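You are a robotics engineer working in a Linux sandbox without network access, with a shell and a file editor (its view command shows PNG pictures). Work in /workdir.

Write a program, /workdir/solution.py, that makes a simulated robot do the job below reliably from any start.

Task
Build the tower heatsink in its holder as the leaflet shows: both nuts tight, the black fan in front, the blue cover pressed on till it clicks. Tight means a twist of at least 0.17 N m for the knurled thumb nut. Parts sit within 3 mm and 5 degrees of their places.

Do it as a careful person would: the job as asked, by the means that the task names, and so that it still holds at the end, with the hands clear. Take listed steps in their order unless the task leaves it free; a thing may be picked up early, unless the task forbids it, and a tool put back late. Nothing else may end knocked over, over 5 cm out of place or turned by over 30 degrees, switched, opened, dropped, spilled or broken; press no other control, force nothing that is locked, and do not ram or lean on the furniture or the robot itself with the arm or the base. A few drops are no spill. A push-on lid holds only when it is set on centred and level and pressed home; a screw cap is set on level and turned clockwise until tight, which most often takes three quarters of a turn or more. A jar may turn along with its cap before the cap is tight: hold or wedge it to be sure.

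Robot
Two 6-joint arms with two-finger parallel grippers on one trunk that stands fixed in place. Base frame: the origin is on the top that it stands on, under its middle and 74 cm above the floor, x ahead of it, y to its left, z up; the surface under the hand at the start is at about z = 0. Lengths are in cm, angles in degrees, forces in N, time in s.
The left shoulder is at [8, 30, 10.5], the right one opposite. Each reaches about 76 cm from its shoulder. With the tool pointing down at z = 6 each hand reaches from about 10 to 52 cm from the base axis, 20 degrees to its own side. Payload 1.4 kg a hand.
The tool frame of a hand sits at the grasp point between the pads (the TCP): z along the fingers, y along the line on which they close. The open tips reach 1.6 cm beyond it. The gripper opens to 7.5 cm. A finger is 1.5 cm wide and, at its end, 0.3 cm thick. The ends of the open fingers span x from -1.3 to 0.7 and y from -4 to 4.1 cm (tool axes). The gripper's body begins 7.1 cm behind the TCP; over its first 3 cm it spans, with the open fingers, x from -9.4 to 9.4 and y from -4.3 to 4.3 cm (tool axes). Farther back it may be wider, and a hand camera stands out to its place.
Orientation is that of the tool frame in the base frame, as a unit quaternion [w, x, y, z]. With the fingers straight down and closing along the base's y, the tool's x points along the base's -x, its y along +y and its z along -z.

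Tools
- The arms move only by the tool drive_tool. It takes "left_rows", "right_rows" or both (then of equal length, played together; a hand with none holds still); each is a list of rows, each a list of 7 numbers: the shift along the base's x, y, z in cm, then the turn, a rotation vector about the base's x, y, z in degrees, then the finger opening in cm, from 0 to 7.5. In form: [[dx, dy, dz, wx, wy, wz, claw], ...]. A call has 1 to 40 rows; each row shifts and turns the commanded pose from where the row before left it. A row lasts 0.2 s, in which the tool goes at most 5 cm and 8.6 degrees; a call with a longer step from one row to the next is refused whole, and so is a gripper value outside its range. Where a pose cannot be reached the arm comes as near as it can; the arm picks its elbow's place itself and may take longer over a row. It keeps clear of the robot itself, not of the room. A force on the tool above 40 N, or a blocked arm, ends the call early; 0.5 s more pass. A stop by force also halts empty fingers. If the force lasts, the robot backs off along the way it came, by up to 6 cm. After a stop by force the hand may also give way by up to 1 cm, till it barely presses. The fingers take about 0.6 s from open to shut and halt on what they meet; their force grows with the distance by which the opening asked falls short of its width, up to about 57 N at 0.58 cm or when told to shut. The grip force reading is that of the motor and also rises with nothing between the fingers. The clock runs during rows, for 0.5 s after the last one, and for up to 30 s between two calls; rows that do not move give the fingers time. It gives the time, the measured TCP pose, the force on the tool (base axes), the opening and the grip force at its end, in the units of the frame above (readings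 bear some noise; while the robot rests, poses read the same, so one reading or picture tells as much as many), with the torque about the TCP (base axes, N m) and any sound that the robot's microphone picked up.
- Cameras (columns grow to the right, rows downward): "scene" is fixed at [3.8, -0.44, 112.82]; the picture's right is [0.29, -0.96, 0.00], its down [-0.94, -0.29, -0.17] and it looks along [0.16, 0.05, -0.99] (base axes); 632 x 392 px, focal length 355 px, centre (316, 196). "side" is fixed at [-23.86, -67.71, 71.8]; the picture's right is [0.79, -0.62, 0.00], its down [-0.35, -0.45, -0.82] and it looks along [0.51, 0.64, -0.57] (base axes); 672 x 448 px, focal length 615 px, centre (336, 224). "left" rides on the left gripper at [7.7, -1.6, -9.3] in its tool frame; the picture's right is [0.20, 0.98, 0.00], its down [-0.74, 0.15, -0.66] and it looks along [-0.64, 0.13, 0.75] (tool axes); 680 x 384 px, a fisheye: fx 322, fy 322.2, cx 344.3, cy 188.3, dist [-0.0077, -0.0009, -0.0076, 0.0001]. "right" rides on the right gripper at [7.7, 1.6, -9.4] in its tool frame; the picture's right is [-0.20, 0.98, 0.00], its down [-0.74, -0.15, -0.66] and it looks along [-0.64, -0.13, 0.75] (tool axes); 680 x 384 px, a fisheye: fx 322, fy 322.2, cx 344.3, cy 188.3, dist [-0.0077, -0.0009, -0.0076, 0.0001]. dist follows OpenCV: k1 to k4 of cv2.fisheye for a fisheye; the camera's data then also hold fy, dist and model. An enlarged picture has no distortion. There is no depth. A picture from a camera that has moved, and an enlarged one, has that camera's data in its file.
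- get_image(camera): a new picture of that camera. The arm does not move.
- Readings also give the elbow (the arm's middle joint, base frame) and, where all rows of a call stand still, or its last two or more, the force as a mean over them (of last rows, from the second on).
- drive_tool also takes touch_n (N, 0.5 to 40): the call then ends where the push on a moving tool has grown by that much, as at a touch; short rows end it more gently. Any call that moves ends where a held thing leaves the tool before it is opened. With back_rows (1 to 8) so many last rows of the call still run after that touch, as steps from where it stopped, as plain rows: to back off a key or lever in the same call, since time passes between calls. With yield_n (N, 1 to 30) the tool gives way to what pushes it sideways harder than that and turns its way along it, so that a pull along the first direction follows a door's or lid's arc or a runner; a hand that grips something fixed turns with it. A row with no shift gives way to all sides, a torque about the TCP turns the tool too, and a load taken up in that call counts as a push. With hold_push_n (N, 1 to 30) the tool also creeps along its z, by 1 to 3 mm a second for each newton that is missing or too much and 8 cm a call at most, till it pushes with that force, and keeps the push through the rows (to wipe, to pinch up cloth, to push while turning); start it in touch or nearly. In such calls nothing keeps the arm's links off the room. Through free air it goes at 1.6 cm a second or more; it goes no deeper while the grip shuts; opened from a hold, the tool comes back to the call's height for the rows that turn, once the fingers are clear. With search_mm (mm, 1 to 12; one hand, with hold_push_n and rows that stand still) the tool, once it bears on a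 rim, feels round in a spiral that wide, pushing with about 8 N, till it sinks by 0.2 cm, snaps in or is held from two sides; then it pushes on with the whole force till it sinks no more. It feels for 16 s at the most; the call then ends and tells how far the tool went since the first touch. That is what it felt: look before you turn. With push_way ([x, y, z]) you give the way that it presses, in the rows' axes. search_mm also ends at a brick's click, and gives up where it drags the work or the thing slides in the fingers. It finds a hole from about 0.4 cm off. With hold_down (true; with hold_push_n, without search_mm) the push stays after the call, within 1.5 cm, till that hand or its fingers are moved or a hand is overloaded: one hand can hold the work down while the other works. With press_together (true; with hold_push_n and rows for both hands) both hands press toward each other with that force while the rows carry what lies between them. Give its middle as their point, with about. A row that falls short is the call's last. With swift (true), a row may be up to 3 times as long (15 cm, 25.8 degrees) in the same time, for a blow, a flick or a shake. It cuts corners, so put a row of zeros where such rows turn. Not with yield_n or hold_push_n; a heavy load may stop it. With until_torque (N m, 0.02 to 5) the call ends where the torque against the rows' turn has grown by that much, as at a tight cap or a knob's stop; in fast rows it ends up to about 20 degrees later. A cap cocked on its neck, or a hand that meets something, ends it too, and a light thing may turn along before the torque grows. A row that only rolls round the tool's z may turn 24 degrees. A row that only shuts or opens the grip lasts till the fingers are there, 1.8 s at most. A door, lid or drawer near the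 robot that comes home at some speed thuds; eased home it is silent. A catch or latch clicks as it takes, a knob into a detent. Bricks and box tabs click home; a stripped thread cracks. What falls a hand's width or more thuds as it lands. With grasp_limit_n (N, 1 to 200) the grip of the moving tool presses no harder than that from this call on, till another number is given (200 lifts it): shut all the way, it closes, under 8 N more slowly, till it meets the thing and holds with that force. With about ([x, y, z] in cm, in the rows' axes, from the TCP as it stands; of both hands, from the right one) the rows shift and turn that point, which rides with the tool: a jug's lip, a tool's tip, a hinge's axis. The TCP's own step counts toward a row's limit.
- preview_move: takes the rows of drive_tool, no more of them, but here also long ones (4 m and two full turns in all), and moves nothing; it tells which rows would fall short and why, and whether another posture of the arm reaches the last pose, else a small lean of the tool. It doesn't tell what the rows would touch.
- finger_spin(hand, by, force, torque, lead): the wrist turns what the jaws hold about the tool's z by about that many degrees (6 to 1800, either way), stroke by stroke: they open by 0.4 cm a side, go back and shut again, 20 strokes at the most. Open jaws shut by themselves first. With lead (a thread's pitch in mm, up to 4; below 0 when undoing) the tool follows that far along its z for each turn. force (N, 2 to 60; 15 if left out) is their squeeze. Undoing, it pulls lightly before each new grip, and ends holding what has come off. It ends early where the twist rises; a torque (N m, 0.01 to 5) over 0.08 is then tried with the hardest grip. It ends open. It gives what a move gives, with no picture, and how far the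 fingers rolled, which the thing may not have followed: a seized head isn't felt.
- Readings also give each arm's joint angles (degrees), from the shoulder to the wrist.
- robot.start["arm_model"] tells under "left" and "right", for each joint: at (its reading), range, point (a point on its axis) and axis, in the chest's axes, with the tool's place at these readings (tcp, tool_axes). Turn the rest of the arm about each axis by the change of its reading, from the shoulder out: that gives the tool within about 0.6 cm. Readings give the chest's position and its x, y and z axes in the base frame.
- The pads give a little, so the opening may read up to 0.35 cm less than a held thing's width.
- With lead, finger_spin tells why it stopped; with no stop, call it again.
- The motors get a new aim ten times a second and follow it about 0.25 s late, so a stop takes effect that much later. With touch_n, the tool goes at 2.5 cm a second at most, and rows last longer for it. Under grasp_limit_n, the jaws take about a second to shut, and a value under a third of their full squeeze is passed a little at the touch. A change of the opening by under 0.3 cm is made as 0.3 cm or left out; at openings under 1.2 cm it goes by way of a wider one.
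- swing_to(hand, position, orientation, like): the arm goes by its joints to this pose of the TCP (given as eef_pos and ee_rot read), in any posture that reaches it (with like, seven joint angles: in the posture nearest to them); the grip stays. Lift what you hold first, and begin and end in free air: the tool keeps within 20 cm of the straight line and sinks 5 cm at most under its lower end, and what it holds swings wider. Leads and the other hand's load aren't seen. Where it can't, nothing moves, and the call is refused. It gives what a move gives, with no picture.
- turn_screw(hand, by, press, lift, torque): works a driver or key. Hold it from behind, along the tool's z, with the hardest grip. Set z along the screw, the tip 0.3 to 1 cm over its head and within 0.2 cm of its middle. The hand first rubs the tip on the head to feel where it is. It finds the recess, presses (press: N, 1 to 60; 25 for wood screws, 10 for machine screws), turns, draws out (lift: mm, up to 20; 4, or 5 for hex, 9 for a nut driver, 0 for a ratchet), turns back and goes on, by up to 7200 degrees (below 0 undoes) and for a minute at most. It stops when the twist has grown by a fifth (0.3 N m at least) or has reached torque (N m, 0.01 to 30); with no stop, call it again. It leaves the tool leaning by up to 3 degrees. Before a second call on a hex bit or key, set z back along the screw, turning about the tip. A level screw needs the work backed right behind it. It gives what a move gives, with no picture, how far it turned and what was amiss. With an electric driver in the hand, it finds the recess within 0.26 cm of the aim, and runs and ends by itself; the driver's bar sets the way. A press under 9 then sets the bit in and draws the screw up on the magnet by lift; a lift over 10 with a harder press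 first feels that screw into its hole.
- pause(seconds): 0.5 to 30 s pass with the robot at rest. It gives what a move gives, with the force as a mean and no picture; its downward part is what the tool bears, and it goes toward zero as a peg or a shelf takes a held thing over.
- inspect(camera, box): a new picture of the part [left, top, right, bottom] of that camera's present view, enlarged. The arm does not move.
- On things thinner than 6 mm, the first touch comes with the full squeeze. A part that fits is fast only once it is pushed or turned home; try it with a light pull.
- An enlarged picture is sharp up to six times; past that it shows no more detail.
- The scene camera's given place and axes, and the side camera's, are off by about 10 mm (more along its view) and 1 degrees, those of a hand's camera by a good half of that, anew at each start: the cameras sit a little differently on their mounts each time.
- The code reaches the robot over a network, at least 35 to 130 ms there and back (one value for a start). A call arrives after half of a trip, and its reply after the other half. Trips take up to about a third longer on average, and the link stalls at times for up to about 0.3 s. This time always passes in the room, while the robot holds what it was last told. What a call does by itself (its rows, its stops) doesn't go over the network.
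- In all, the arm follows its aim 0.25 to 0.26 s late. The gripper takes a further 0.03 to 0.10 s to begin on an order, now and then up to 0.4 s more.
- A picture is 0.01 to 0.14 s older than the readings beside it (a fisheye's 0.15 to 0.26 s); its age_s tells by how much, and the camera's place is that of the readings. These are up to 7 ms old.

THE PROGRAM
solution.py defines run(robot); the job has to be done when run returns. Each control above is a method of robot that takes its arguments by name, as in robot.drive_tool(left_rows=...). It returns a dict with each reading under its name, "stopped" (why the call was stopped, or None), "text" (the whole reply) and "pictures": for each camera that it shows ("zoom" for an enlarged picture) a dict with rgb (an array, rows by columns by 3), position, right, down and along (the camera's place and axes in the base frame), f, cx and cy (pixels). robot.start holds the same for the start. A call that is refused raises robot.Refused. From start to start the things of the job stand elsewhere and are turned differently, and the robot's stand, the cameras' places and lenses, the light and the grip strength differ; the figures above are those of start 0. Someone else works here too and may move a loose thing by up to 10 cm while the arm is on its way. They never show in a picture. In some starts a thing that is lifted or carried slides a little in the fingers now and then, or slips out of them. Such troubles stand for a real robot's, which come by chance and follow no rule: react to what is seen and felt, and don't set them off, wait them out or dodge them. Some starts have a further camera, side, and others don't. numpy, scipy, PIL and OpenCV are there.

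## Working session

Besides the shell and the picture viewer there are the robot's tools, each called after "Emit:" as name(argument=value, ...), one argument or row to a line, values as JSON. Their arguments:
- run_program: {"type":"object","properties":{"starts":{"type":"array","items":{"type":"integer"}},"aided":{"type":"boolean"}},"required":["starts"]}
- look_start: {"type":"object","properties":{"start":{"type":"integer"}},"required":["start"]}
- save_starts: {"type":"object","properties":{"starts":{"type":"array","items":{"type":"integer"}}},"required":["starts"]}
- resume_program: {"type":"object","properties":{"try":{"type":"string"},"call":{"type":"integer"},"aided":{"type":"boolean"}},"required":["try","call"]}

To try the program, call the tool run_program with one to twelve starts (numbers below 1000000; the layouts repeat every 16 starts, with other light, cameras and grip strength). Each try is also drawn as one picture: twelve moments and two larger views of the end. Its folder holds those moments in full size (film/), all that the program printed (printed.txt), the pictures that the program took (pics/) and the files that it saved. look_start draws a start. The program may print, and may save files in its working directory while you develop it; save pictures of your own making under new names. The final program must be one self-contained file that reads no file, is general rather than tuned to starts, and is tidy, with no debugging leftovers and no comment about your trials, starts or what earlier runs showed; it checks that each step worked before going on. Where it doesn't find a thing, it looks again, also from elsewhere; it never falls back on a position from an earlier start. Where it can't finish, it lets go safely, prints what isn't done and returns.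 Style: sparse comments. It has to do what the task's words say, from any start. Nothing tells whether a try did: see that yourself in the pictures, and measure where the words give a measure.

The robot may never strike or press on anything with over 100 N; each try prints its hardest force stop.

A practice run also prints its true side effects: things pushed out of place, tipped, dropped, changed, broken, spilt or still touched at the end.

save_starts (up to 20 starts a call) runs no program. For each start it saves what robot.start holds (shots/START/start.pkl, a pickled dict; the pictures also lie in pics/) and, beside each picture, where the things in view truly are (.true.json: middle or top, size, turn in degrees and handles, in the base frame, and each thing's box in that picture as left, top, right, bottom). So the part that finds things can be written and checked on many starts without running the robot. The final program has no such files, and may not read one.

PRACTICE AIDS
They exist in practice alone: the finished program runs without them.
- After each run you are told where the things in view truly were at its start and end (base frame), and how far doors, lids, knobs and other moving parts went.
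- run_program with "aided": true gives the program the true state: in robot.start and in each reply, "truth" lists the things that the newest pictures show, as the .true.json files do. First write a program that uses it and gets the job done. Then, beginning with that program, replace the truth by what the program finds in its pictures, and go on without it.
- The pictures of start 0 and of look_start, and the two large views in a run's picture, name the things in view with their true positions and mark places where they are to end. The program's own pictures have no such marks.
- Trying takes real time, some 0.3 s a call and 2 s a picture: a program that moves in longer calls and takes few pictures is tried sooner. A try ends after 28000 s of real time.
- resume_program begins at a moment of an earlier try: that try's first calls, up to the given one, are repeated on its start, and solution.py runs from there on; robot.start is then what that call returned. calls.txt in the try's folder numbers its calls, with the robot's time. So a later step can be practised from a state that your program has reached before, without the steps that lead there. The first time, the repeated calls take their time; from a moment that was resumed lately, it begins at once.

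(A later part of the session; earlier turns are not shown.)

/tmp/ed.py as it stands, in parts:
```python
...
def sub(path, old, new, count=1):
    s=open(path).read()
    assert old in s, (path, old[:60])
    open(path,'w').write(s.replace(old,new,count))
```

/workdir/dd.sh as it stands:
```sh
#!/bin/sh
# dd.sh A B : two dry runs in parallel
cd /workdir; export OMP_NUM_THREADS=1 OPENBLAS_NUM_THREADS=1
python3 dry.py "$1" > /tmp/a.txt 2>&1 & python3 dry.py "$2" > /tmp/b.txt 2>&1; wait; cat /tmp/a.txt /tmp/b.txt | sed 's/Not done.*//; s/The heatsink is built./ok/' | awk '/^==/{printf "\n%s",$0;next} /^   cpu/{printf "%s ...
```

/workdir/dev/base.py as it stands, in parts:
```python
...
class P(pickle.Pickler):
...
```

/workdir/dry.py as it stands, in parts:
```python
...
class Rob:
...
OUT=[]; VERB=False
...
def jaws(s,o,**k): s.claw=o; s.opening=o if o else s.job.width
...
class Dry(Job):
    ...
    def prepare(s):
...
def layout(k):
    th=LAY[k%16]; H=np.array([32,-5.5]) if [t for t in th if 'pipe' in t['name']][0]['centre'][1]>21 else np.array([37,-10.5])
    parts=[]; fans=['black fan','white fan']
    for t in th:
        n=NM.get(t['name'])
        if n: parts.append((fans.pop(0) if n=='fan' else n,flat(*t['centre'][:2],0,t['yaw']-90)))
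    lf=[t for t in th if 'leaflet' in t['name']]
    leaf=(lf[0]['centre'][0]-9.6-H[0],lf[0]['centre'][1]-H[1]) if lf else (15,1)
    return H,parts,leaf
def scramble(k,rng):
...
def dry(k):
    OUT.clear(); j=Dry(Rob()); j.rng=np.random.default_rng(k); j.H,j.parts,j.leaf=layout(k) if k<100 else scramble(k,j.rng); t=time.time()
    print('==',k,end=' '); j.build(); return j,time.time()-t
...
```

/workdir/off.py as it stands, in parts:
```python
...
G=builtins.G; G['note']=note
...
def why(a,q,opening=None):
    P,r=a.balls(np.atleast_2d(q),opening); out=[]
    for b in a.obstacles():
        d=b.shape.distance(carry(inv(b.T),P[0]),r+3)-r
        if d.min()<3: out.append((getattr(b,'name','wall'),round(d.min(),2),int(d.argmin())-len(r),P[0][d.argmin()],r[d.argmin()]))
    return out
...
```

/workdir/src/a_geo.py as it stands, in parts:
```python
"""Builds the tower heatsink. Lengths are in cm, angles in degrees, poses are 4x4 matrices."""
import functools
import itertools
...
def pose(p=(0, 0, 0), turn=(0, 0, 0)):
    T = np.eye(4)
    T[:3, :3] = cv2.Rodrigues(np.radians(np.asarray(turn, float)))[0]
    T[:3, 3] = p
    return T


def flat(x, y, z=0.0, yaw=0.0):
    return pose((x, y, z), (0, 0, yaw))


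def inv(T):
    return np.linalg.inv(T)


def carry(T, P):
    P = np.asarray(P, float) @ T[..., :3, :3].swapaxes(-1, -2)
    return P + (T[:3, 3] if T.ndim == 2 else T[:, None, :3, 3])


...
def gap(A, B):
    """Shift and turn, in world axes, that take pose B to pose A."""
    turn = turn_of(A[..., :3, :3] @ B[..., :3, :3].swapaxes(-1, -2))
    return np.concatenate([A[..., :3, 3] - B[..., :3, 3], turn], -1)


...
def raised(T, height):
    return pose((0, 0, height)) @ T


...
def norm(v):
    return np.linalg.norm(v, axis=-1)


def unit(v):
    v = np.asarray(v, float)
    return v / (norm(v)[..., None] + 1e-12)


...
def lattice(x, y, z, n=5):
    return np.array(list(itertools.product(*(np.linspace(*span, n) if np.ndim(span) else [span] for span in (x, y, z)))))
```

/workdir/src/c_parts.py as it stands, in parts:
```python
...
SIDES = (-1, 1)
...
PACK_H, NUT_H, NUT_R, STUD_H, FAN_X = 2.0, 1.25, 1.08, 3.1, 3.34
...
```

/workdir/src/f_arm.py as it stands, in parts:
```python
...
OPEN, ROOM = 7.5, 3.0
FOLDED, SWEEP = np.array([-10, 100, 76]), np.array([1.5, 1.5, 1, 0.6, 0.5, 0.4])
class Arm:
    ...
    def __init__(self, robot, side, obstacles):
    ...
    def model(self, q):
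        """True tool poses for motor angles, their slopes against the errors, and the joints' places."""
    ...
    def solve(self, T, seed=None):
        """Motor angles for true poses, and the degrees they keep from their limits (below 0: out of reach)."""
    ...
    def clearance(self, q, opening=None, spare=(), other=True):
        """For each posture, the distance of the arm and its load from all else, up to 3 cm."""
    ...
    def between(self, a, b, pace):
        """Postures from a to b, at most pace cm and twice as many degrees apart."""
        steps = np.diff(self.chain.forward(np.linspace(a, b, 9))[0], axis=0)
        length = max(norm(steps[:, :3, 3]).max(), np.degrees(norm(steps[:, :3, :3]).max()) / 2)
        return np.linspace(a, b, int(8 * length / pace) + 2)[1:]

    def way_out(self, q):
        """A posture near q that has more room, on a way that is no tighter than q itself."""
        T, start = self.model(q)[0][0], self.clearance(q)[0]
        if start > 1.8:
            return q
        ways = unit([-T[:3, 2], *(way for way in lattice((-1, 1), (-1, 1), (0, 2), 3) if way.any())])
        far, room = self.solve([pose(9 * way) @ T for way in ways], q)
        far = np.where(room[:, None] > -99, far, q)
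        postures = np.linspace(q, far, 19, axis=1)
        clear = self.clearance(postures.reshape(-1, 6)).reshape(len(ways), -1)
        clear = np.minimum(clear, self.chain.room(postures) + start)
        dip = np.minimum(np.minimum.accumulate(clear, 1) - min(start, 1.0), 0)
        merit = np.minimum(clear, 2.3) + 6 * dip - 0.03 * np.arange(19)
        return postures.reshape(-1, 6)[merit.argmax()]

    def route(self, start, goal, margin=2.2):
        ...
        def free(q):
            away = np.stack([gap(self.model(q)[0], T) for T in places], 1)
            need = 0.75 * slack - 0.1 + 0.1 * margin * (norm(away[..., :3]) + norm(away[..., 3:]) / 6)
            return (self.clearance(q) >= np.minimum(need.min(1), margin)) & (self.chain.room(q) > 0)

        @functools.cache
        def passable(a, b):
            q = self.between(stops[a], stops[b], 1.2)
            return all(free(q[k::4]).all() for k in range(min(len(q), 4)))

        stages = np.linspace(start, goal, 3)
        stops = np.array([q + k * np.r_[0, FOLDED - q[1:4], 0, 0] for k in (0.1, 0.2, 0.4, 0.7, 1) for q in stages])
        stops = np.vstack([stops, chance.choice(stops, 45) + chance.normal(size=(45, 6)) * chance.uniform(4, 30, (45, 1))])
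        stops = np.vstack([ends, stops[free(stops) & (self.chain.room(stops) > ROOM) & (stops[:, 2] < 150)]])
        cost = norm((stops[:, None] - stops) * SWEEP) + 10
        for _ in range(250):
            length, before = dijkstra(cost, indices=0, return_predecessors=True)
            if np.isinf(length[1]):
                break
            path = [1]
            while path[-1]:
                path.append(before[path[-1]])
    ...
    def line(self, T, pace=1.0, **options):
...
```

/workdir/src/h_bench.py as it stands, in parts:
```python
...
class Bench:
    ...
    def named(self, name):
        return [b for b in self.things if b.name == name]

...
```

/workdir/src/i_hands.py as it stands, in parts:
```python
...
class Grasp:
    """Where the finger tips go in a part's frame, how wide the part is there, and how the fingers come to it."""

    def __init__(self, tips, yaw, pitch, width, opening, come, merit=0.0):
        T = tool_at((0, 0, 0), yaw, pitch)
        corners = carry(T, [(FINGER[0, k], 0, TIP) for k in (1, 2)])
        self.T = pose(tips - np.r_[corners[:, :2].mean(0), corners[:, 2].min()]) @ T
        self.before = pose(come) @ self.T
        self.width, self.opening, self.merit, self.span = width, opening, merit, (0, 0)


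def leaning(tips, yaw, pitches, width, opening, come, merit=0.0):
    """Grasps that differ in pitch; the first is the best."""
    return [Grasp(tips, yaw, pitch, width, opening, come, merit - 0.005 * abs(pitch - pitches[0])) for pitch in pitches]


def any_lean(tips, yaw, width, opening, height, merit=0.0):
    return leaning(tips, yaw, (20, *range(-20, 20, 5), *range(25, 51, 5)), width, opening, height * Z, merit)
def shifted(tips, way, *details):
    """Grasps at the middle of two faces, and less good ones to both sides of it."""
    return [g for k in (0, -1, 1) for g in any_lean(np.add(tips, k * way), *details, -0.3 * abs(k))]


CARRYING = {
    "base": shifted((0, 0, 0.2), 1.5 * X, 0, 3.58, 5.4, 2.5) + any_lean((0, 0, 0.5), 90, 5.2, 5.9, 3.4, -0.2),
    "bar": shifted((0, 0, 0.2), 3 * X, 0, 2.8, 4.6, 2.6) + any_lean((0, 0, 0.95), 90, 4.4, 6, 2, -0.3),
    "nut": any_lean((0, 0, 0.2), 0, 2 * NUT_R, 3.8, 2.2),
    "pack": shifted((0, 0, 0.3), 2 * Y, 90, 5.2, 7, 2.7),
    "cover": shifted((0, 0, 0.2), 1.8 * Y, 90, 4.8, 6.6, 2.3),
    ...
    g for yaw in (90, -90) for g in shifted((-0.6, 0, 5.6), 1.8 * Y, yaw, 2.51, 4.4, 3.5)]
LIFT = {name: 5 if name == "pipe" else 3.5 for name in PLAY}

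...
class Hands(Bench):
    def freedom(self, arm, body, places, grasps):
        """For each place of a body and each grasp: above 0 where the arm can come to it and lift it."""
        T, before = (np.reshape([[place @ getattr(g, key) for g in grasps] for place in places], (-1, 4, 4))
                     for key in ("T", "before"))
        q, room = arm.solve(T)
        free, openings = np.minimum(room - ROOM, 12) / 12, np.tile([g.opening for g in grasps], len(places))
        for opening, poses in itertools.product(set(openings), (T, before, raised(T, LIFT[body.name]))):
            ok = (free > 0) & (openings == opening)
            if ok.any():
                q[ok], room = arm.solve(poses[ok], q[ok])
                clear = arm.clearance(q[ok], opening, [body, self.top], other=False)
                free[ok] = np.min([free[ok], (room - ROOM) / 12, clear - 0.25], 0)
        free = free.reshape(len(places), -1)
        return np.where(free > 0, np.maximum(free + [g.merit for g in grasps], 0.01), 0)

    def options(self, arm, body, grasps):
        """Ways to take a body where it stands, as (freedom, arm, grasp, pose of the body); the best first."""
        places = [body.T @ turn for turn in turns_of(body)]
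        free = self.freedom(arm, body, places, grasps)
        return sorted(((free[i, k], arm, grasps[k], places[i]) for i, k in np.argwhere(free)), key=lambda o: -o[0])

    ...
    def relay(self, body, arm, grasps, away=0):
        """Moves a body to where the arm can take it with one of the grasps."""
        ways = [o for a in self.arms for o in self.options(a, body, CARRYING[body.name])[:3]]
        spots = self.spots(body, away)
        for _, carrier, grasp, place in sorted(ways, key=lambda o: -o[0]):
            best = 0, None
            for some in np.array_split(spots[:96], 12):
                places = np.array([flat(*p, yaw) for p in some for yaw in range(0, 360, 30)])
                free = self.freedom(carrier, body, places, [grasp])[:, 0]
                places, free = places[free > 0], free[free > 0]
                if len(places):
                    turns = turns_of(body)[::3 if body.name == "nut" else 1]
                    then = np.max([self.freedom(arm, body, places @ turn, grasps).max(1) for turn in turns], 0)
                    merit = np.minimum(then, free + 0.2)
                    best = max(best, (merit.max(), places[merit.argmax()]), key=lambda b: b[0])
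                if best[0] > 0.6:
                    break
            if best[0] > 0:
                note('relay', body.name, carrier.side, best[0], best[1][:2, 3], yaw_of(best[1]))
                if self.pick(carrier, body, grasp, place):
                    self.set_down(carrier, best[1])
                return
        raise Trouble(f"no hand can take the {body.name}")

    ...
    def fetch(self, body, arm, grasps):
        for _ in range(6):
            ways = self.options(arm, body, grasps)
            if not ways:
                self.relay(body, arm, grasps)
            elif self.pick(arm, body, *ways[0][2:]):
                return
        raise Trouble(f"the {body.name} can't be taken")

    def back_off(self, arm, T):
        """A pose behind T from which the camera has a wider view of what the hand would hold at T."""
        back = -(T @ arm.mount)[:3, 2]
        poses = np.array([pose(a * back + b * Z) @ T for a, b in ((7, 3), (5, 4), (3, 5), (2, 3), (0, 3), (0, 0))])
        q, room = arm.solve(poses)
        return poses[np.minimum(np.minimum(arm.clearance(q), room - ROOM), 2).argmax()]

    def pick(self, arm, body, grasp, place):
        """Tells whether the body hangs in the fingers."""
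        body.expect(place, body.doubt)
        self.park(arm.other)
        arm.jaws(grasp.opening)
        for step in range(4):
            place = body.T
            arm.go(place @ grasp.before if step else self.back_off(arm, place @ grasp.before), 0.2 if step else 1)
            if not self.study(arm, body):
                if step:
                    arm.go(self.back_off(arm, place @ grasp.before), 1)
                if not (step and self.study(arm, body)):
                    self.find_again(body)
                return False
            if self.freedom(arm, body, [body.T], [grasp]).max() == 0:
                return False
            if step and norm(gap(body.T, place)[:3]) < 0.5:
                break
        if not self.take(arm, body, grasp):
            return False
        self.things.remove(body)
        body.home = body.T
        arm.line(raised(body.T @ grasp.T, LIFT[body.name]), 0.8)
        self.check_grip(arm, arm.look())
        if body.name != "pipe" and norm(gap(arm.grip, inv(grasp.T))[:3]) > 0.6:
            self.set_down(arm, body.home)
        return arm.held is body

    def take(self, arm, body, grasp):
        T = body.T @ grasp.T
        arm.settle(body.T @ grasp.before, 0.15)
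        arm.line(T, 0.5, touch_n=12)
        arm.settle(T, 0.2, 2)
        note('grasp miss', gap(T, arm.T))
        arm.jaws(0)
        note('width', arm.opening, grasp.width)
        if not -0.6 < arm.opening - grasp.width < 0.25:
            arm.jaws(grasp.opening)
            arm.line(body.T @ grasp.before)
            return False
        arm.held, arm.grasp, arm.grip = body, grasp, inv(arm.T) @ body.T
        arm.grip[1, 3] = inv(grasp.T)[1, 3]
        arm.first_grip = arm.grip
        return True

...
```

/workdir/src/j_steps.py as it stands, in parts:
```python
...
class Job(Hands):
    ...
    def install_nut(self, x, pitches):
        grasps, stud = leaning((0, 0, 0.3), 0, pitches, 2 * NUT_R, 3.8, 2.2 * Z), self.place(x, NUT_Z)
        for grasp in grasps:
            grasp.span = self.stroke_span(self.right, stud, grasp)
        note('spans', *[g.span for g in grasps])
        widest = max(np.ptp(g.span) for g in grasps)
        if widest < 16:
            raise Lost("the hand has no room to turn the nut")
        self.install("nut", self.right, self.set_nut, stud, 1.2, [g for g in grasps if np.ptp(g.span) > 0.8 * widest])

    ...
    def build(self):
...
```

View /workdir/runs/038_start1/pics/000_scene.png

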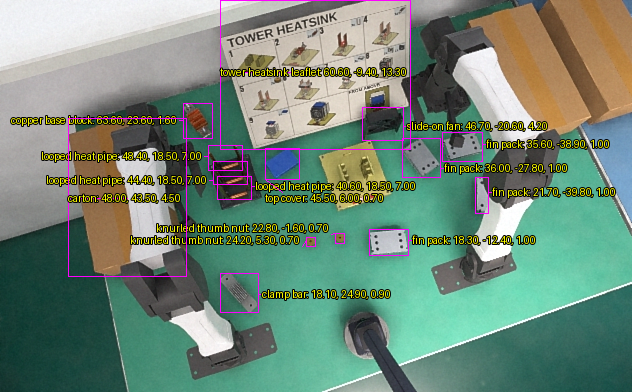

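View /workdir/runs/038_start1/pics/000_side.png

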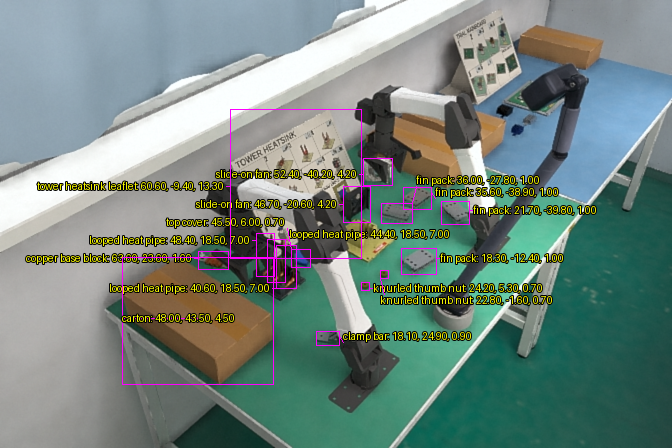

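```bash
cd /workdir; cat > d9.py <<'E'
exec(open('/workdir/dry.py').read().split("if __name__")[0])
k=1
j=Dry(Rob()); j.rng=np.random.default_rng(k); j.H,j.parts,j.leaf=layout(k); j.prepare()
b=j.named('base')[0]; a=j.left
o=j.options(a,b,CARRYING['base'])
for f,_,g,pl in o[:8]:
    T=pl@g.T; q,r=a.solve(T); print(round(f,2),T[:3,3],T[:3,2],q[0],r,[(n,d,k) for n,d,k,*_ in why(a,q[0],g.opening)])
f,_,g,pl=o[0]; a.jaws(g.opening)
T=j.back_off(a,pl@g.before); q=a.solve(T)[0][0]; print(T[:3,3],q,[(n,d,k) for n,d,k,*_ in why(a,q)])
e=a.way_out(q); print(e,a.clearance(e),[(n,d,k) for n,d,k,*_ in why(a,e)])
for k in (.1,.2,.4,.7,1):
    f=e+k*np.r_[0,FOLDED-e[1:4],0,0]; P=a.between(e,f,1); c=a.clearance(P); print(k,c.min(),[(n,d,k) for n,d,k,*_ in why(a,P[c.argmin()])])
E
python3 d9.py
```

```text
0.01 [64.33 23.82  1.7 ] [ 0.55  0.17 -0.82] [  8.61  58.26  44.81  46.54 102.72  20.84] [41.46] [('rack', np.float64(0.27), -9), ('pipe', np.float64(1.53), -9), ('base', np.float64(0.91), -373), ('wall', np.float64(0.7), -208), ('wall', np.float64(2.14), -304), ('wall', np.float64(2.63), -1)]
[64.33 23.82  4.2 ] [  8.61  58.87  37.96  52.78 102.72  20.84] [('rack', np.float64(2.04), -9), ('pipe', np.float64(1.53), -9), ('base', np.float64(1.9), -375), ('wall', np.float64(2.14), -304), ('wall', np.float64(2.7), -1)]
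[  8.25  57.64  40.17  51.73 102.53  20.53] [1.65] [('rack', np.float64(1.95), -9), ('pipe', np.float64(1.65), -9), ('base', np.float64(1.66), -375), ('wall', np.float64(2.33), -304), ('wall', np.float64(2.57), -1)]
0.1 0.007113025375417692 [('pipe', np.float64(2.93), -9), ('pipe', np.float64(0.01), -9), ('base', np.float64(2.87), -361), ('wall', np.float64(1.92), -1)]
0.2 0.007113025375417692 [('pipe', np.float64(2.93), -9), ('pipe', np.float64(0.01), -9), ('base', np.float64(2.87), -361), ('wall', np.float64(1.92), -1)]
0.4 0.007113025375417692 [('pipe', np.float64(2.93), -9), ('pipe', np.float64(0.01), -9), ('base', np.float64(2.87), -361), ('wall', np.float64(1.92), -1)]
0.7 0.007113025375417692 [('pipe', np.float64(2.93), -9), ('pipe', np.float64(0.01), -9), ('base', np.float64(2.87), -361), ('wall', np.float64(1.92), -1)]
1 0.007113025375417692 [('pipe', np.float64(2.93), -9), ('pipe', np.float64(0.01), -9), ('base', np.float64(2.87), -361), ('wall', np.float64(1.92), -1)]
```

```bash
cd /workdir; cat > d9.py <<'E'
exec(open('/workdir/dry.py').read().split("if __name__")[0])
def table(a,b,gs,turn=0):
    for g in gs:
        out=[]
        for T in (b.T@flat(0,0,0,turn)@g.T,b.T@flat(0,0,0,turn)@g.before,raised(b.T@flat(0,0,0,turn)@g.T,3.5)):
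            q,r=a.solve(T); out.append('r%.0f %s'%(r[0],[(n,float(d),k) for n,d,k,*_ in why(a,q[0],g.opening) if d<.9 and n!=b.name]))
        print('%.0f'%np.degrees(np.arcsin(-g.T[2,0])),q[0].round(),*out)
k=1
j=Dry(Rob()); j.rng=np.random.default_rng(k); j.H,j.parts,j.leaf=layout(k); j.prepare()
b=j.named('base')[0]; a=j.left
table(a,b,CARRYING['base'][:15])
k=5
j=Dry(Rob()); j.rng=np.random.default_rng(k); j.H,j.parts,j.leaf=layout(k); j.prepare()
b=j.named('pack')[2]; a=j.right
table(a,b,CARRYING['pack'][:15],0)
table(a,b,CARRYING['pack'][:15],180)
E
python3 d9.py
```

```text
20 [ 7. 69. 15. 78. 96. 22.] r-99 [('pipe', 0.36, -9), ('wall', -0.02, -208)] r-99 [('pipe', -0.03, -9)] r-99 [('pipe', 0.09, -9)]
-20 [  3.  74.  15. 103.  81.  20.] r-99 [('rack', -0.18, -350), ('pipe', 0.77, -9), ('pipe', -1.5, -9), ('wall', -2.61, -210)] r-99 [('rack', -0.34, -363), ('pipe', 0.38, -9), ('pipe', -0.95, -9), ('pipe', 0.73, -351), ('wall', -0.79, -210)] r-99 [('rack', -0.26, -368), ('pipe', 0.34, -9), ('pipe', -0.51, -9), ('pipe', 0.43, -360), ('wall', -0.07, -210)]
-15 [  3.  73.  15. 100.  83.  20.] r-99 [('rack', 0.77, -351), ('pipe', -1.76, -9), ('pipe', 0.5, -12), ('wall', -2.46, -210)] r-99 [('rack', 0.14, -281), ('pipe', 0.87, -9), ('pipe', -1.33, -9), ('pipe', 0.73, -12), ('wall', -0.6, -210)] r-99 [('rack', -0.09, -369), ('pipe', 0.72, -9), ('pipe', -1.01, -9), ('pipe', 0.87, -12), ('wall', 0.12, -210)]
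-10 [ 4. 72. 15. 97. 84. 21.] r-99 [('pipe', -1.52, -9), ('pipe', 0.14, -12), ('wall', -2.25, -210)] r-99 [('pipe', -1.55, -9), ('pipe', 0.18, -12), ('wall', -0.35, -210)] r-99 [('pipe', -1.27, -9), ('pipe', 0.58, -12), ('wall', 0.39, -210)]
-5 [ 4. 71. 15. 94. 86. 21.] r-99 [('pipe', -0.88, -9), ('pipe', -0.52, -11), ('wall', -1.98, -208)] r-99 [('pipe', -1.27, -9), ('pipe', -0.13, -11), ('wall', -0.04, -208)] r-99 [('pipe', -1.23, -9), ('pipe', 0.17, -12), ('wall', 0.71, -208)]
-0 [ 5. 71. 15. 91. 88. 22.] r-99 [('pipe', -0.12, -9), ('pipe', -0.82, -11), ('wall', -1.72, -208)] r-99 [('pipe', -0.69, -9), ('pipe', -0.7, -11), ('wall', 0.25, -208)] r-99 [('pipe', -0.67, -9), ('pipe', -0.29, -11)]
5 [ 5. 70. 15. 88. 90. 22.] r-99 [('pipe', 0.68, -9), ('pipe', -0.14, -10), ('wall', -1.35, -208)] r-99 [('pipe', -0.04, -9), ('pipe', -0.45, -11), ('wall', 0.67, -208)] r-99 [('pipe', -0.0, -9), ('pipe', -0.41, -11)]
10 [ 6. 70. 15. 84. 92. 22.] r-99 [('pipe', -0.09, -9), ('wall', -0.93, -208)] r-99 [('pipe', 0.67, -9), ('pipe', -0.26, -9)] r-99 [('pipe', 0.7, -9), ('pipe', 0.09, -9)]
15 [ 7. 69. 15. 81. 94. 22.] r-99 [('pipe', 0.3, -9), ('wall', -0.49, -208)] r-99 [('pipe', -0.26, -9)] r-99 [('pipe', -0.08, -9)]
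25 [ 8. 69. 15. 75. 99. 22.] r-99 [('pipe', 0.67, -9), ('wall', 0.46, -208)] r-99 [('pipe', 0.33, -9)] r-99 [('pipe', -0.3, -9)]
30 [  9.  67.  18.  69. 101.  22.] r32 [('rack', 0.52, -9), ('pipe', 0.64, -9), ('wall', 0.7, -208)] r24 [('pipe', 0.64, -9)] r16 [('pipe', 0.03, -9)]
35 [  9.  53.  46.  50. 103.  21.] r46 [('rack', -0.44, -9), ('pipe', 0.2, -9), ('wall', 0.7, -208)] r40 [('pipe', 0.2, -9)] r38 [('pipe', 0.2, -9)]
40 [ 10.  47.  60.  38. 105.  21.] r57 [('rack', -0.96, -9), ('pipe', -0.14, -9), ('wall', 0.7, -208)] r52 [('rack', 0.35, -9), ('pipe', -0.14, -9)] r50 [('pipe', -0.14, -9)]
45 [ 11.  43.  70.  28. 108.  20.] r67 [('rack', -1.04, -9), ('pipe', -0.37, -9), ('wall', 0.7, -208), ('wall', 0.81, -1)] r62 [('rack', -0.61, -9), ('pipe', -0.37, -9)] r60 [('rack', 0.1, -9), ('pipe', -0.37, -9)]
50 [ 12.  39.  79.  18. 110.  19.] r68 [('rack', -1.08, -9), ('pipe', -1.25, -9), ('wall', 0.16, -9)] r68 [('rack', -1.08, -9), ('pipe', -0.5, -9)] r68 [('rack', -0.86, -9), ('pipe', -0.5, -9)]
20 [ -3.  68.  15.  84. 107.  46.] r-99 [('leaflet', -1.09, -8), ('wall', 0.26, -374)] r-99 [('leaflet', -1.12, -8)] r-99 [('leaflet', -1.13, -8)]
-20 [-12.  73.  15. 102.  78.  40.] r-99 [('white fan', -1.24, -212), ('wall', -1.78, -376)] r-99 [('leaflet', 0.79, -140), ('white fan', -1.18, -338), ('wall', 0.32, -376)] r-99 [('leaflet', 0.59, -96), ('white fan', -1.21, -308)]
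-15 [-11.  72.  15. 100.  81.  41.] r-99 [('white fan', -0.58, -286), ('wall', -1.66, -376)] r-99 [('white fan', -0.86, -306), ('wall', 0.46, -376)] r-99 [('leaflet', 0.7, -120), ('white fan', -0.93, -306)]
-10 [-10.  71.  15.  97.  85.  42.] r-99 [('white fan', 0.18, -286), ('wall', -1.49, -376)] r-99 [('white fan', -0.2, -212), ('wall', 0.66, -376)] r-99 [('white fan', -0.22, -306)]
-5 [-9. 70. 15. 95. 88. 43.] r-99 [('wall', -1.27, -376)] r-99 [('white fan', 0.44, -286)] r-99 [('white fan', 0.4, -212)]
-0 [-8. 69. 15. 93. 92. 44.] r-99 [('wall', -1.05, -374)] r-99 [] r-99 []
5 [-7. 69. 15. 91. 96. 45.] r-99 [('wall', -0.76, -374)] r-99 [('leaflet', 0.66, -40)] r-99 [('leaflet', 0.64, -40)]
10 [-6. 68. 15. 89. 99. 45.] r-99 [('leaflet', 0.65, -15), ('wall', -0.44, -374)] r-99 [('leaflet', 0.66, -40)] r-99 [('leaflet', 0.2, -40)]
15 [ -5.  68.  15.  87. 103.  46.] r-99 [('leaflet', 0.15, -15), ('wall', -0.1, -374)] r-99 [('leaflet', 0.15, -8)] r-99 [('leaflet', 0.13, -8)]
25 [ -2.  67.  15.  82. 112.  47.] r-99 [('leaflet', -2.42, -8), ('wall', 0.51, -374)] r-99 [('leaflet', -2.43, -8)] r-99 [('leaflet', -2.43, -8)]
30 [ -1.  67.  17.  79. 116.  47.] r21 [('leaflet', -3.77, -8), ('wall', 0.8, -374)] r-99 [('leaflet', -3.76, -8)] r-99 [('leaflet', -3.62, -8)]
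35 [  1.  57.  36.  66. 120.  47.] r31 [('leaflet', -4.58, -8), ('wall', 0.8, -374)] r24 [('leaflet', -3.51, -8)] r22 [('leaflet', -3.16, -8)]
40 [  2.  52.  48.  57. 124.  46.] r39 [('leaflet', -4.05, -8), ('wall', 0.8, -374)] r33 [('leaflet', -2.84, -8)] r31 [('leaflet', -2.49, -8)]
45 [  3.  48.  57.  48. 129.  46.] r47 [('leaflet', -3.46, -8), ('wall', 0.8, -374)] r41 [('leaflet', -2.43, -21)] r40 [('leaflet', -2.07, -21)]
50 [  5.  45.  65.  40. 133.  44.] r45 [('leaflet', -3.17, -21), ('wall', 0.26, -9)] r45 [('leaflet', -2.12, -21)] r45 [('leaflet', -1.99, -9)]
20 [  -6.   69.   15.  107.   77. -136.] r-99 [('leaflet', -0.69, -33), ('white fan', -0.61, -156), ('wall', -1.09, -208)] r-99 [('leaflet', -0.2, -33), ('white fan', 0.03, -170)] r-99 [('leaflet', -0.02, -261), ('white fan', 0.16, -94)]
-20 [   4.   54.   47.   70.  109. -126.] r-8 [('leaflet', -4.2, -8), ('wall', 0.8, -210)] r-8 [('leaflet', -2.99, -8)] r-8 [('leaflet', -2.63, -8)]
-15 [   3.   59.   35.   79.  105. -126.] r-8 [('leaflet', -4.63, -8), ('wall', 0.8, -210)] r-8 [('leaflet', -3.47, -8)] r-8 [('leaflet', -3.11, -8)]
-10 [   2.   68.   16.   92.  100. -127.] r-9 [('leaflet', -4.07, -8), ('wall', 0.8, -210)] r-99 [('leaflet', -3.91, -8)] r-99 [('leaflet', -3.37, -8)]
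-5 [   0.   68.   15.   95.   96. -128.] r-99 [('leaflet', -3.89, -8), ('wall', 0.62, -210)] r-99 [('leaflet', -3.66, -8)] r-99 [('leaflet', -3.13, -8)]
-0 [  -1.   68.   15.   97.   92. -130.] r-99 [('leaflet', -3.23, -8), ('wall', 0.27, -210)] r-99 [('leaflet', -3.24, -8)] r-99 [('leaflet', -2.94, -8)]
5 [  -2.   68.   15.   99.   88. -131.] r-99 [('leaflet', -1.94, -8), ('white fan', 0.49, -138), ('wall', -0.07, -208)] r-99 [('leaflet', -1.97, -8)] r-99 [('leaflet', -1.98, -8)]
10 [  -4.   68.   15.  102.   84. -133.] r-99 [('leaflet', -1.02, -27), ('white fan', 0.25, -64), ('wall', -0.43, -208)] r-99 [('leaflet', -1.14, -33), ('white fan', 0.85, -80)] r-99 [('leaflet', -0.88, -33)]
15 [  -5.   69.   15.  104.   81. -134.] r-99 [('leaflet', -0.78, -27), ('white fan', -0.21, -64), ('wall', -0.77, -208)] r-99 [('leaflet', -0.77, -33), ('white fan', 0.52, -80)] r-99 [('leaflet', -0.3, -33), ('white fan', 0.67, -170)]
25 [  -7.   70.   15.  109.   74. -138.] r-99 [('leaflet', -0.22, -33), ('white fan', -0.99, -156), ('wall', -1.38, -208)] r-99 [('leaflet', -0.08, -246), ('white fan', -0.5, -94), ('wall', 0.78, -208)] r-99 [('leaflet', -0.09, -336), ('white fan', -0.34, -94)]
30 [  -9.   70.   15.  112.   70. -140.] r-99 [('leaflet', -0.05, -337), ('white fan', -1.19, -170), ('wall', -1.64, -208)] r-99 [('leaflet', -0.08, -244), ('white fan', -1.01, -94), ('wall', 0.5, -208)] r-99 [('leaflet', -0.13, -334), ('white fan', -0.99, -182)]
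35 [ -10.   71.   15.  115.   67. -142.] r-99 [('leaflet', -0.09, -246), ('white fan', -1.22, -182), ('wall', -1.84, -208)] r-99 [('leaflet', -0.12, -242), ('white fan', -1.19, -104), ('wall', 0.26, -208)] r-99 [('leaflet', 0.0, -358), ('white fan', -1.23, -90), ('wall', 0.87, -208)]
40 [ -11.   72.   15.  118.   65. -144.] r-99 [('leaflet', -0.1, -244), ('white fan', -1.25, -164), ('wall', -1.99, -208)] r-99 [('leaflet', 0.06, -278), ('white fan', -1.22, -118), ('wall', 0.09, -208)] r-99 [('leaflet', 0.04, -278), ('white fan', -1.25, -100), ('wall', 0.69, -208)]
45 [ -12.   73.   15.  121.   62. -147.] r-99 [('leaflet', -0.11, -270), ('white fan', -1.23, -91), ('wall', -2.08, -208)] r-99 [('leaflet', -0.03, -284), ('white fan', -1.23, -89), ('wall', -0.03, -208)] r-99 [('leaflet', -0.01, -372), ('white fan', -1.18, -106), ('wall', 0.57, -208)]
50 [ -12.   74.   15.  125.   59. -150.] r-99 [('leaflet', 0.0, -366), ('white fan', -1.49, -34), ('wall', -2.1, -208)] r-99 [('leaflet', 0.06, -370), ('white fan', -1.25, -145), ('wall', -0.07, -208)] r-99 [('leaflet', 0.28, -374), ('white fan', -1.19, -161), ('wall', 0.52, -208)]
```

```bash
cd /workdir; for r in runs/037_*; do grep -m1 "leaflet" $r/log.txt | sed 's/array//g; s/  */ /g' | grep -o "'leaflet'[^)]*), -\?[0-9]*\|'holder'[^)]*)" | tr '\n' ' '; echo $r; done; ls shots | tr '\n' ' '; cat > d9.py <<'E'
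exec(open('/workdir/dry.py').read().split("if __name__")[0])
import copy
def askew(g,turn):
    o=copy.copy(g); m=carry(g.T,(0,0,.5)); S=pose(m,turn)@pose(-m); o.T=S@g.T; o.before=S@g.before; o.opening=min(7.5,g.opening+1.5); return o
for k in range(16):
    j=Dry(Rob()); j.rng=np.random.default_rng(k); j.H,j.parts,j.leaf=layout(k); j.prepare()
    for b in list(j.things):
        if b.name not in CARRYING: continue
        def best(gs): return max([o[0] for a in j.arms for o in j.options(a,b,gs)[:1]]+[0])
        gs=[copy.copy(g) for g in CARRYING[b.name]]
        for g in gs: g.merit=0
        f=best(gs)
        if f<.6: print(k,b.name,b.T[:2,3],'%.2f'%f,'yaw',[(s,round(float(best([askew(g,(0,0,i*s)) for g in gs for i in SIDES])),2)) for s in (10,20,30,40)],'roll',[(s,round(float(best([askew(g,(0,i*s,0)) for g in gs for i in SIDES])),2)) for s in (10,18) if 'fan' in b.name],flush=True)
E
python3 d9.py
```

```text
'leaflet', ([48.02, -4.26]), 0 'holder', ([31.41, -6.6 ]) runs/037_start0
'leaflet', ([51.52, -8.95]), -2 'holder', ([ 37.26, -10.13]) runs/037_start1
'leaflet', ([49.58, 0.36]), -2 'holder', ([32.68, -6.16]) runs/037_start2
'leaflet', ([53.6 , -5.85]), 0 'holder', ([37.45, -9.92]) runs/037_start4
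'leaflet', ([52.56, 6.37]), 0 'holder', ([37.47, -9.92]) runs/037_start5
'leaflet', ([54.72, -9.33]), 1 'holder', ([ 38.15, -11.89]) runs/037_start6
0 1 10 11 12 13 14 15 2 3 4 5 6 7 8 9 0 pack [ 53.1 -31.6] 0.18 yaw [(10, 0.72), (20, 1.0), (30, 1.0), (40, 0.5)] roll []
1 base [63.6 23.6] 0.02 yaw [(10, 0.81), (20, 0.0), (30, 0.73), (40, 1.0)] roll []
5 pack [ 62.2 -35.4] 0.00 yaw [(10, 0.0), (20, 0.0), (30, 0.0), (40, 0.0)] roll []
5 white fan [ 47.1 -36.1] 0.26 yaw [(10, 0.87), (20, 1.0), (30, 1.0), (40, 1.0)] roll [(10, 1.0), (18, 1.0)]
6 white fan [ 53.4 -37.2] 0.00 yaw [(10, 0.92), (20, 1.0), (30, 1.0), (40, 1.0)] roll [(10, 1.0), (18, 1.0)]
7 pack [ 58.9 -37.7] 0.52 yaw [(10, 1.0), (20, 1.0), (30, 1.0), (40, 1.0)] roll []
8 white fan [ 50.7 -39.4] 0.00 yaw [(10, 0.19), (20, 1.0), (30, 1.0), (40, 1.0)] roll [(10, 1.0), (18, 1.0)]
10 pack [ 55.1 -37.8] 0.16 yaw [(10, 0.26), (20, 0.44), (30, 0.47), (40, 0.32)] roll []
10 white fan [ 46.6 -37.7] 0.52 yaw [(10, 1.0), (20, 1.0), (30, 1.0), (40, 1.0)] roll [(10, 1.0), (18, 1.0)]
11 bar [58.4 25.6] 0.57 yaw [(10, 0.52), (20, 1.0), (30, 1.0), (40, 1.0)] roll []
```

```bash
cd /workdir; python3 - <<'E'
exec(open('/workdir/ed.py').read())
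H='src/i_hands.py'
sub(H,'''    def __init__(self, tips, yaw, pitch, width, opening, come, merit=0.0):
        T = tool_at''','''    def __init__(self, tips, yaw, pitch, width, opening, come, merit=1.0):
        T = tool_at''')
sub(H,'''        self.width, self.opening, self.merit, self.span = width, opening, merit, (0, 0)


def leaning(tips, yaw, pitches, width, opening, come, merit=0.0):
    """Grasps that differ in pitch; the first is the best."""
    return [Grasp(tips, yaw, pitch, width, opening, come, merit - 0.005 * abs(pitch - pitches[0])) for pitch in pitches]


def any_lean(tips, yaw, width, opening, height, merit=0.0):''','''        self.width, self.opening, self.merit, self.span, self.shut = width, opening, merit, (0, 0), self

    def askew(self, angle):
        """This grasp with the hand turned against the part, which comes into line as the fingers shut."""
        other, middle = copy.copy(self), self.T[:3, 3]
        turn = flat(*middle, angle) @ pose(-middle)
        other.T, other.before = turn @ self.T, turn @ self.before
        other.opening, other.merit = min(self.opening + 0.05 * abs(angle), OPEN), self.merit * (0.7 - 0.01 * abs(angle))
        return other


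def leaning(tips, yaw, pitches, width, opening, come, merit=1.0):
    """Grasps that differ in pitch; the first is the best."""
    return [Grasp(tips, yaw, pitch, width, opening, come, merit - 0.005 * abs(pitch - pitches[0])) for pitch in pitches]


def any_lean(tips, yaw, width, opening, height, merit=1.0):''')
sub(H,'*details, -0.3 * abs(k))]','*details, 1 - 0.3 * abs(k))]')
sub(H,'90, 5.2, 5.9, 3.4, -0.2),','90, 5.2, 5.9, 3.4, 0.8),')
sub(H,'90, 4.4, 6, 2, -0.3),','90, 4.4, 6, 2, 0.7),')
sub(H,'''LIFT = {''','''ASKEW = {name: [g.askew(side * angle) for g in grasps for side in SIDES for angle in (10, 20, 30, 40)
                if g.width / np.cos(np.radians(angle)) + 3 * np.tan(np.radians(angle)) < 7.2]
         for name, grasps in CARRYING.items() if name != "nut"}
LIFT = {''')
sub(H,'''        return np.where(free > 0, np.maximum(free + [g.merit for g in grasps], 0.01), 0)''','''        return np.maximum(free, 0) * [g.merit for g in grasps]''')
sub(H,'''        free = free.reshape(len(places), -1)
        return np.maximum(free, 0) *''','''        return np.maximum(free.reshape(len(places), -1), 0) *''')
sub(H,'''        spots = self.spots(body, away)
''','''        if max([o[0] for o in ways], default=0) < 0.3:
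            ways += [o for a in self.arms for o in self.options(a, body, ASKEW.get(body.name, CARRYING[body.name]))[:3]]
        spots = self.spots(body, away)
''')
sub(H,'free = self.freedom(carrier, body, places, [grasp])[:, 0]','free = self.freedom(carrier, body, places, [grasp.shut])[:, 0] / grasp.shut.merit')
sub(H,'''        if body.name != "pipe" and norm(gap(arm.grip, inv(grasp.T))[:3]) > 0.6:''','''        if body.name != "pipe" and grasp is grasp.shut and norm(gap(arm.grip, inv(grasp.T))[:3]) > 0.6:''')
sub(H,'''        if not -0.6 < arm.opening - grasp.width < 0.25:
            arm.jaws(grasp.opening)
            arm.line(body.T @ grasp.before)
            return False
        arm.held, arm.grasp, arm.grip = body, grasp, inv(arm.T) @ body.T
        arm.grip[1, 3] = inv(grasp.T)[1, 3]
''','''        if not -0.6 < arm.opening - grasp.width < (0.25 if grasp is grasp.shut else 1.6):
            arm.jaws(grasp.opening)
            arm.line(body.T @ grasp.before)
            return False
        arm.held, arm.grasp, arm.grip = body, grasp.shut, inv(grasp.shut.T) @ grasp.T @ inv(arm.T) @ body.T
        arm.grip[1, 3] = inv(grasp.shut.T)[1, 3]
''')
sub(H,'''            if not ways:
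                self.relay(body, arm, grasps)
            elif self.pick(arm, body, *ways[0][2:]):
                return''','''            if not ways:
                self.relay(body, arm, grasps)
            elif self.pick(arm, body, *ways[0][2:]):
                return''')
sub('src/a_geo.py','import functools','import copy\nimport functools')
A='src/f_arm.py'
sub(A,'''    def way_out(self, q):
        """A posture near q that has more room, on a way that is no tighter than q itself."""
        T, start = self.model(q)[0][0], self.clearance(q)[0]
        if start > 1.8:
            return q
        ways = unit([-T[:3, 2], *(way for way in lattice((-1, 1), (-1, 1), (0, 2), 3) if way.any())])
        far, room = self.solve([pose(9 * way) @ T for way in ways], q)
        far = np.where(room[:, None] > -99, far, q)
        postures = np.linspace(q, far, 19, axis=1)
        clear = self.clearance(postures.reshape(-1, 6)).reshape(len(ways), -1)
''','''    def all_round(self, q):
        """Postures that have the tool 9 cm from where it is at q, to all sides but down."""
        T = self.model(q)[0][0]
        ways = unit([-T[:3, 2], *(way for way in lattice((-1, 1), (-1, 1), (0, 2), 3) if way.any())])
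        far, room = self.solve([pose(9 * way) @ T for way in ways], q)
        return np.where(room[:, None] > -99, far, q)

    def way_out(self, q):
        """A posture near q that has more room, on a way that is no tighter than q itself."""
        start = self.clearance(q)[0]
        if start > 1.8:
            return q
        postures = np.linspace(q, self.all_round(q), 19, axis=1)
        clear = self.clearance(postures.reshape(-1, 6)).reshape(len(postures), -1)
''')
sub(A,'''        stops = np.vstack([ends, stops[free''','''        if margin < 2:
            stops = np.vstack([stops, self.all_round(start), self.all_round(goal)])
        stops = np.vstack([ends, stops[free''')
# dry: leaflet offsets seen in runs
sub('dry.py','''if lf else (15,1)''','''if lf else {0:(16.6,2.3),2:(16.9,6.5),4:(16.2,4.1),5:(15.1,16.3)}.get(k%16,(15,1))''')
sub('src/j_steps.py','leaning((0, 0, 0.3), 0, pitches, 2 * NUT_R, 3.8, 2.2 * Z)','leaning((0, 0, 0.3), 0, pitches, 2 * NUT_R, 3.4, 2.2 * Z)')
E
./build.sh dev/t.py; time ./dd.sh "[1,6,12]" "[5,8,15]"
```

```text
== 1 Stopped: the right arm finds no free way.    cpu 89 rows 1562 relays ['base', 'bar', 'black'] spans [52, 68]
     TIGHT nut f2/travel/swing 0.10 [('pipe', 0.1, -338)]
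     TROUBLE the right arm finds no free way
     GAVE UP the right arm finds no free way
== 6 ok   cpu 61 rows 3162 relays ['pack', 'white', 'black'] spans [50, 56]
== 12 Stopped: the right arm can't reach its goal.    cpu 21 rows 1265 relays ['bar'] spans [50, 68]
     TROUBLE the right arm can't reach its goal
     GAVE UP the right arm can't reach its goal
== 5 ok   cpu 58 rows 3105 relays ['black', 'bar', 'white'] spans [52, 56]
     TIGHT nut f2/line/let_go 0.09 [('pipe', 0.09, -248)]
== 8 ok   cpu 60 rows 3023 relays ['bar', 'white', 'black'] spans [50, 56]
     TIGHT nut f2/line/let_go 0.14 [('pipe', 0.14, -248)]
== 15 ok   cpu 62 rows 3177 relays ['base', 'white', 'black'] spans [52, 68]
     TIGHT pack f2/travel/swing 0.05 [('pipe', 0.05, -374)]
real	3m1.486s
user	5m29.375s
sys	0m10.254s
```

```bash
cd /workdir; cat > d9.py <<'E'
exec(open('/workdir/dry.py').read().split("if __name__")[0])
import traceback
k=int(sys.argv[1])
_n=note
class Stop(BaseException): pass
def note(*a):
    if a[0]=='TROUBLE': traceback.print_exc(); raise Stop
G['note']=note
j=Dry(Rob()); j.rng=np.random.default_rng(k); j.H,j.parts,j.leaf=layout(k) if k<100 else scramble(k,j.rng)
try: j.build()
except Stop as e:
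    tb=e.__context__.__traceback__; fr=[]
    while tb: fr.append(tb.tb_frame); tb=tb.tb_next
    for f in fr:
        if f.f_code.co_name in('route','go','line','swing'):
            L=f.f_locals; a=L['self']; print(f.f_code.co_name,a.side,a.held and a.held.name,a.opening)
            for n in ('start','goal','q','leave','enter'):
                if n in L and np.shape(L[n])==(6,): print('  ',n,L[n],a.model(L[n])[0][0][:3,3],a.chain.room(L[n]),[(n,float(d),k) for n,d,k,*_ in why(a,L[n]) if d<2.3])
            if 'T' in L: print(L['T'])
    print([o for o in OUT])
E
(python3 d9.py 1 > /tmp/a.txt 2>&1 &  python3 d9.py 12 > /tmp/b.txt 2>&1; wait); grep -v "^    " /tmp/a.txt | cut -c1-250; grep -v "^    " /tmp/b.txt | cut -c1-250
```

```text
Traceback (most recent call last):
  File "/workdir/src/j_steps.py", line 68, in install
  File "/workdir/src/j_steps.py", line 189, in set_nut
  File "/workdir/src/j_steps.py", line 123, in put
  File "/workdir/src/j_steps.py", line 120, in hover
  File "/workdir/src/f_arm.py", line 268, in go
  File "/workdir/src/f_arm.py", line 257, in swing
  File "/workdir/src/f_arm.py", line 216, in route
  File "/workdir/src/f_arm.py", line 216, in route
  File "/workdir/src/f_arm.py", line 217, in route
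Trouble: the right arm finds no free way
go right nut 2.16
   q [27.27 45.78 54.03 81.87 91.29  3.96] [ 41.34 -10.44   6.72] 6.131865108203911 [('holder', 1.36, -232), ('base', 1.1, -26), ('pipe', 0.67, -144), ('pipe', 2.13, -144), ('bar', 1.25, -30), ('wall', 0.96, -1)]
[[ -0.91  -0.41  -0.05  41.34]
 [ -0.41   0.91  -0.02 -10.44]
 [  0.05   0.    -1.     6.72]
 [  0.     0.     0.     1.  ]]
swing right nut 2.16
   goal [27.27 45.78 54.03 81.87 91.29  3.96] [ 41.34 -10.44   6.72] 6.131865108203911 [('holder', 1.36, -232), ('base', 1.1, -26), ('pipe', 0.67, -144), ('pipe', 2.13, -144), ('bar', 1.25, -30), ('wall', 0.96, -1)]
   leave [53.65 27.69 86.9  64.09 88.48 90.34] [24.33  5.21  5.22] 23.910821179187565 []
   enter [25.19 44.25 52.59 84.83 91.4   1.88] [ 41.54 -12.19   8.52] 3.169823885308716 [('holder', 2.28, -30), ('pipe', 1.65, -70), ('wall', 0.93, -1)]
route right nut 2.16
   start [53.65 27.69 86.9  64.09 88.48 90.34] [24.33  5.21  5.22] 23.910821179187565 []
   goal [25.19 44.25 52.59 84.83 91.4   1.88] [ 41.54 -12.19   8.52] 3.169823885308716 [('holder', 2.28, -30), ('pipe', 1.65, -70), ('wall', 0.93, -1)]
route right nut 2.16
   start [53.65 27.69 86.9  64.09 88.48 90.34] [24.33  5.21  5.22] 23.910821179187565 []
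   goal [25.19 44.25 52.59 84.83 91.4   1.88] [ 41.54 -12.19   8.52] 3.169823885308716 [('holder', 2.28, -30), ('pipe', 1.65, -70), ('wall', 0.93, -1)]
route right nut 2.16
   start [53.65 27.69 86.9  64.09 88.48 90.34] [24.33  5.21  5.22] 23.910821179187565 []
   goal [25.19 44.25 52.59 84.83 91.4   1.88] [ 41.54 -12.19   8.52] 3.169823885308716 [('holder', 2.28, -30), ('pipe', 1.65, -70), ('wall', 0.93, -1)]
["TIGHT nut f2/travel/swing 0.10 [('pipe', 0.1, -338)]"]
Traceback (most recent call last):
  File "/workdir/src/j_steps.py", line 68, in install
  File "/workdir/src/j_steps.py", line 189, in set_nut
  File "/workdir/src/j_steps.py", line 123, in put
  File "/workdir/src/j_steps.py", line 120, in hover
  File "/workdir/src/f_arm.py", line 267, in go
Trouble: the right arm can't reach its goal
go right nut 2.16
   q [27.27 49.43 47.38 87.5  94.12 -3.12] [ 41.4  -10.38   6.74] 0.4987082221278172 [('holder', 1.43, -32), ('base', 1.1, -26), ('pipe', 0.68, -70), ('pipe', 2.16, -144), ('bar', 1.25, -30), ('wall', 1.97, -1)]
[[ -0.86  -0.5   -0.09  41.4 ]
 [ -0.5    0.87  -0.05 -10.38]
 [  0.1   -0.    -0.99   6.74]
 [  0.     0.     0.     1.  ]]
[]
```

```bash
cd /workdir; cat >> d9.py <<'E'
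    L=[f for f in fr if f.f_code.co_name=='route'][0].f_locals; s,g=L['start'],L['goal']
    for d in (-20,-10,10,20):
        m=g+[d,0,0,0,0,0]; P=a.between(g,m,.5); c=a.clearance(P); print(d,c.min(),[(n,float(d),k) for n,d,k,*_ in why(a,P[c.argmin()]) if d<2.3])
        f=m.copy(); f[1:4]=FOLDED; P=a.between(m,f,.5); c=a.clearance(P); print('  fold',c.min(),[(n,float(d),k) for n,d,k,*_ in why(a,P[c.argmin()]) if d<2.3])
    for f in fr:
        if f.f_code.co_name=='route': print(len(f.f_locals['stops']),f.f_locals['passable'].cache_info(),f.f_locals['length'][1])
    print([(b.name,b.T[:2,3]) for b in j.things])
E
python3 d9.py 1 2>&1 | tail -12 | cut -c1-450
```

```text
-20 1.6592913592522618 [('pipe', 1.66, -29), ('wall', 0.93, -1)]
  fold 3.0 [('wall', 1.12, -1)]
-10 1.652535416522444 [('pipe', 1.65, -29), ('wall', 0.93, -1)]
  fold 3.0 [('wall', 1.12, -1)]
10 -0.3004102841017755 [('holder', 2.0, -24), ('pipe', -0.3, -107), ('pipe', 0.73, -208), ('pipe', 2.05, -106), ('wall', 0.93, -1)]
  fold -0.3077840561393268 [('pipe', -0.31, -396), ('pipe', 0.04, -27), ('pipe', 0.24, -29), ('wall', 1.67, -1)]
20 -0.2829388319246633 [('holder', 2.0, -26), ('pipe', -0.28, -24), ('pipe', 0.57, -232), ('pipe', 1.95, -208), ('wall', 0.97, -1)]
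  fold 3.0 [('wall', 1.12, -1)]
32 CacheInfo(hits=0, misses=31, maxsize=None, currsize=31) inf
68 CacheInfo(hits=216, misses=265, maxsize=None, currsize=265) 119.77636736733885
72 CacheInfo(hits=214, misses=265, maxsize=None, currsize=265) 116.58860318301056
[('rack', array([44.4, 18.5])), ('carton', array([48. , 43.5])), ('carton', array([ 48. , -59.5])), ('leaflet', array([51. , -9.4])), ('pack', array([ 21.7, -39.8])), ('pack', array([ 18.3, -12.4])), ('pack', array([ 36. , -27.8])), ('pack', array([ 35.6, -38.9])), ('white fan', array([ 52.4, -40.2])), ('cover', array([45.5,  6. ])), ('black fan', array([15.36,  0.55]))]
```

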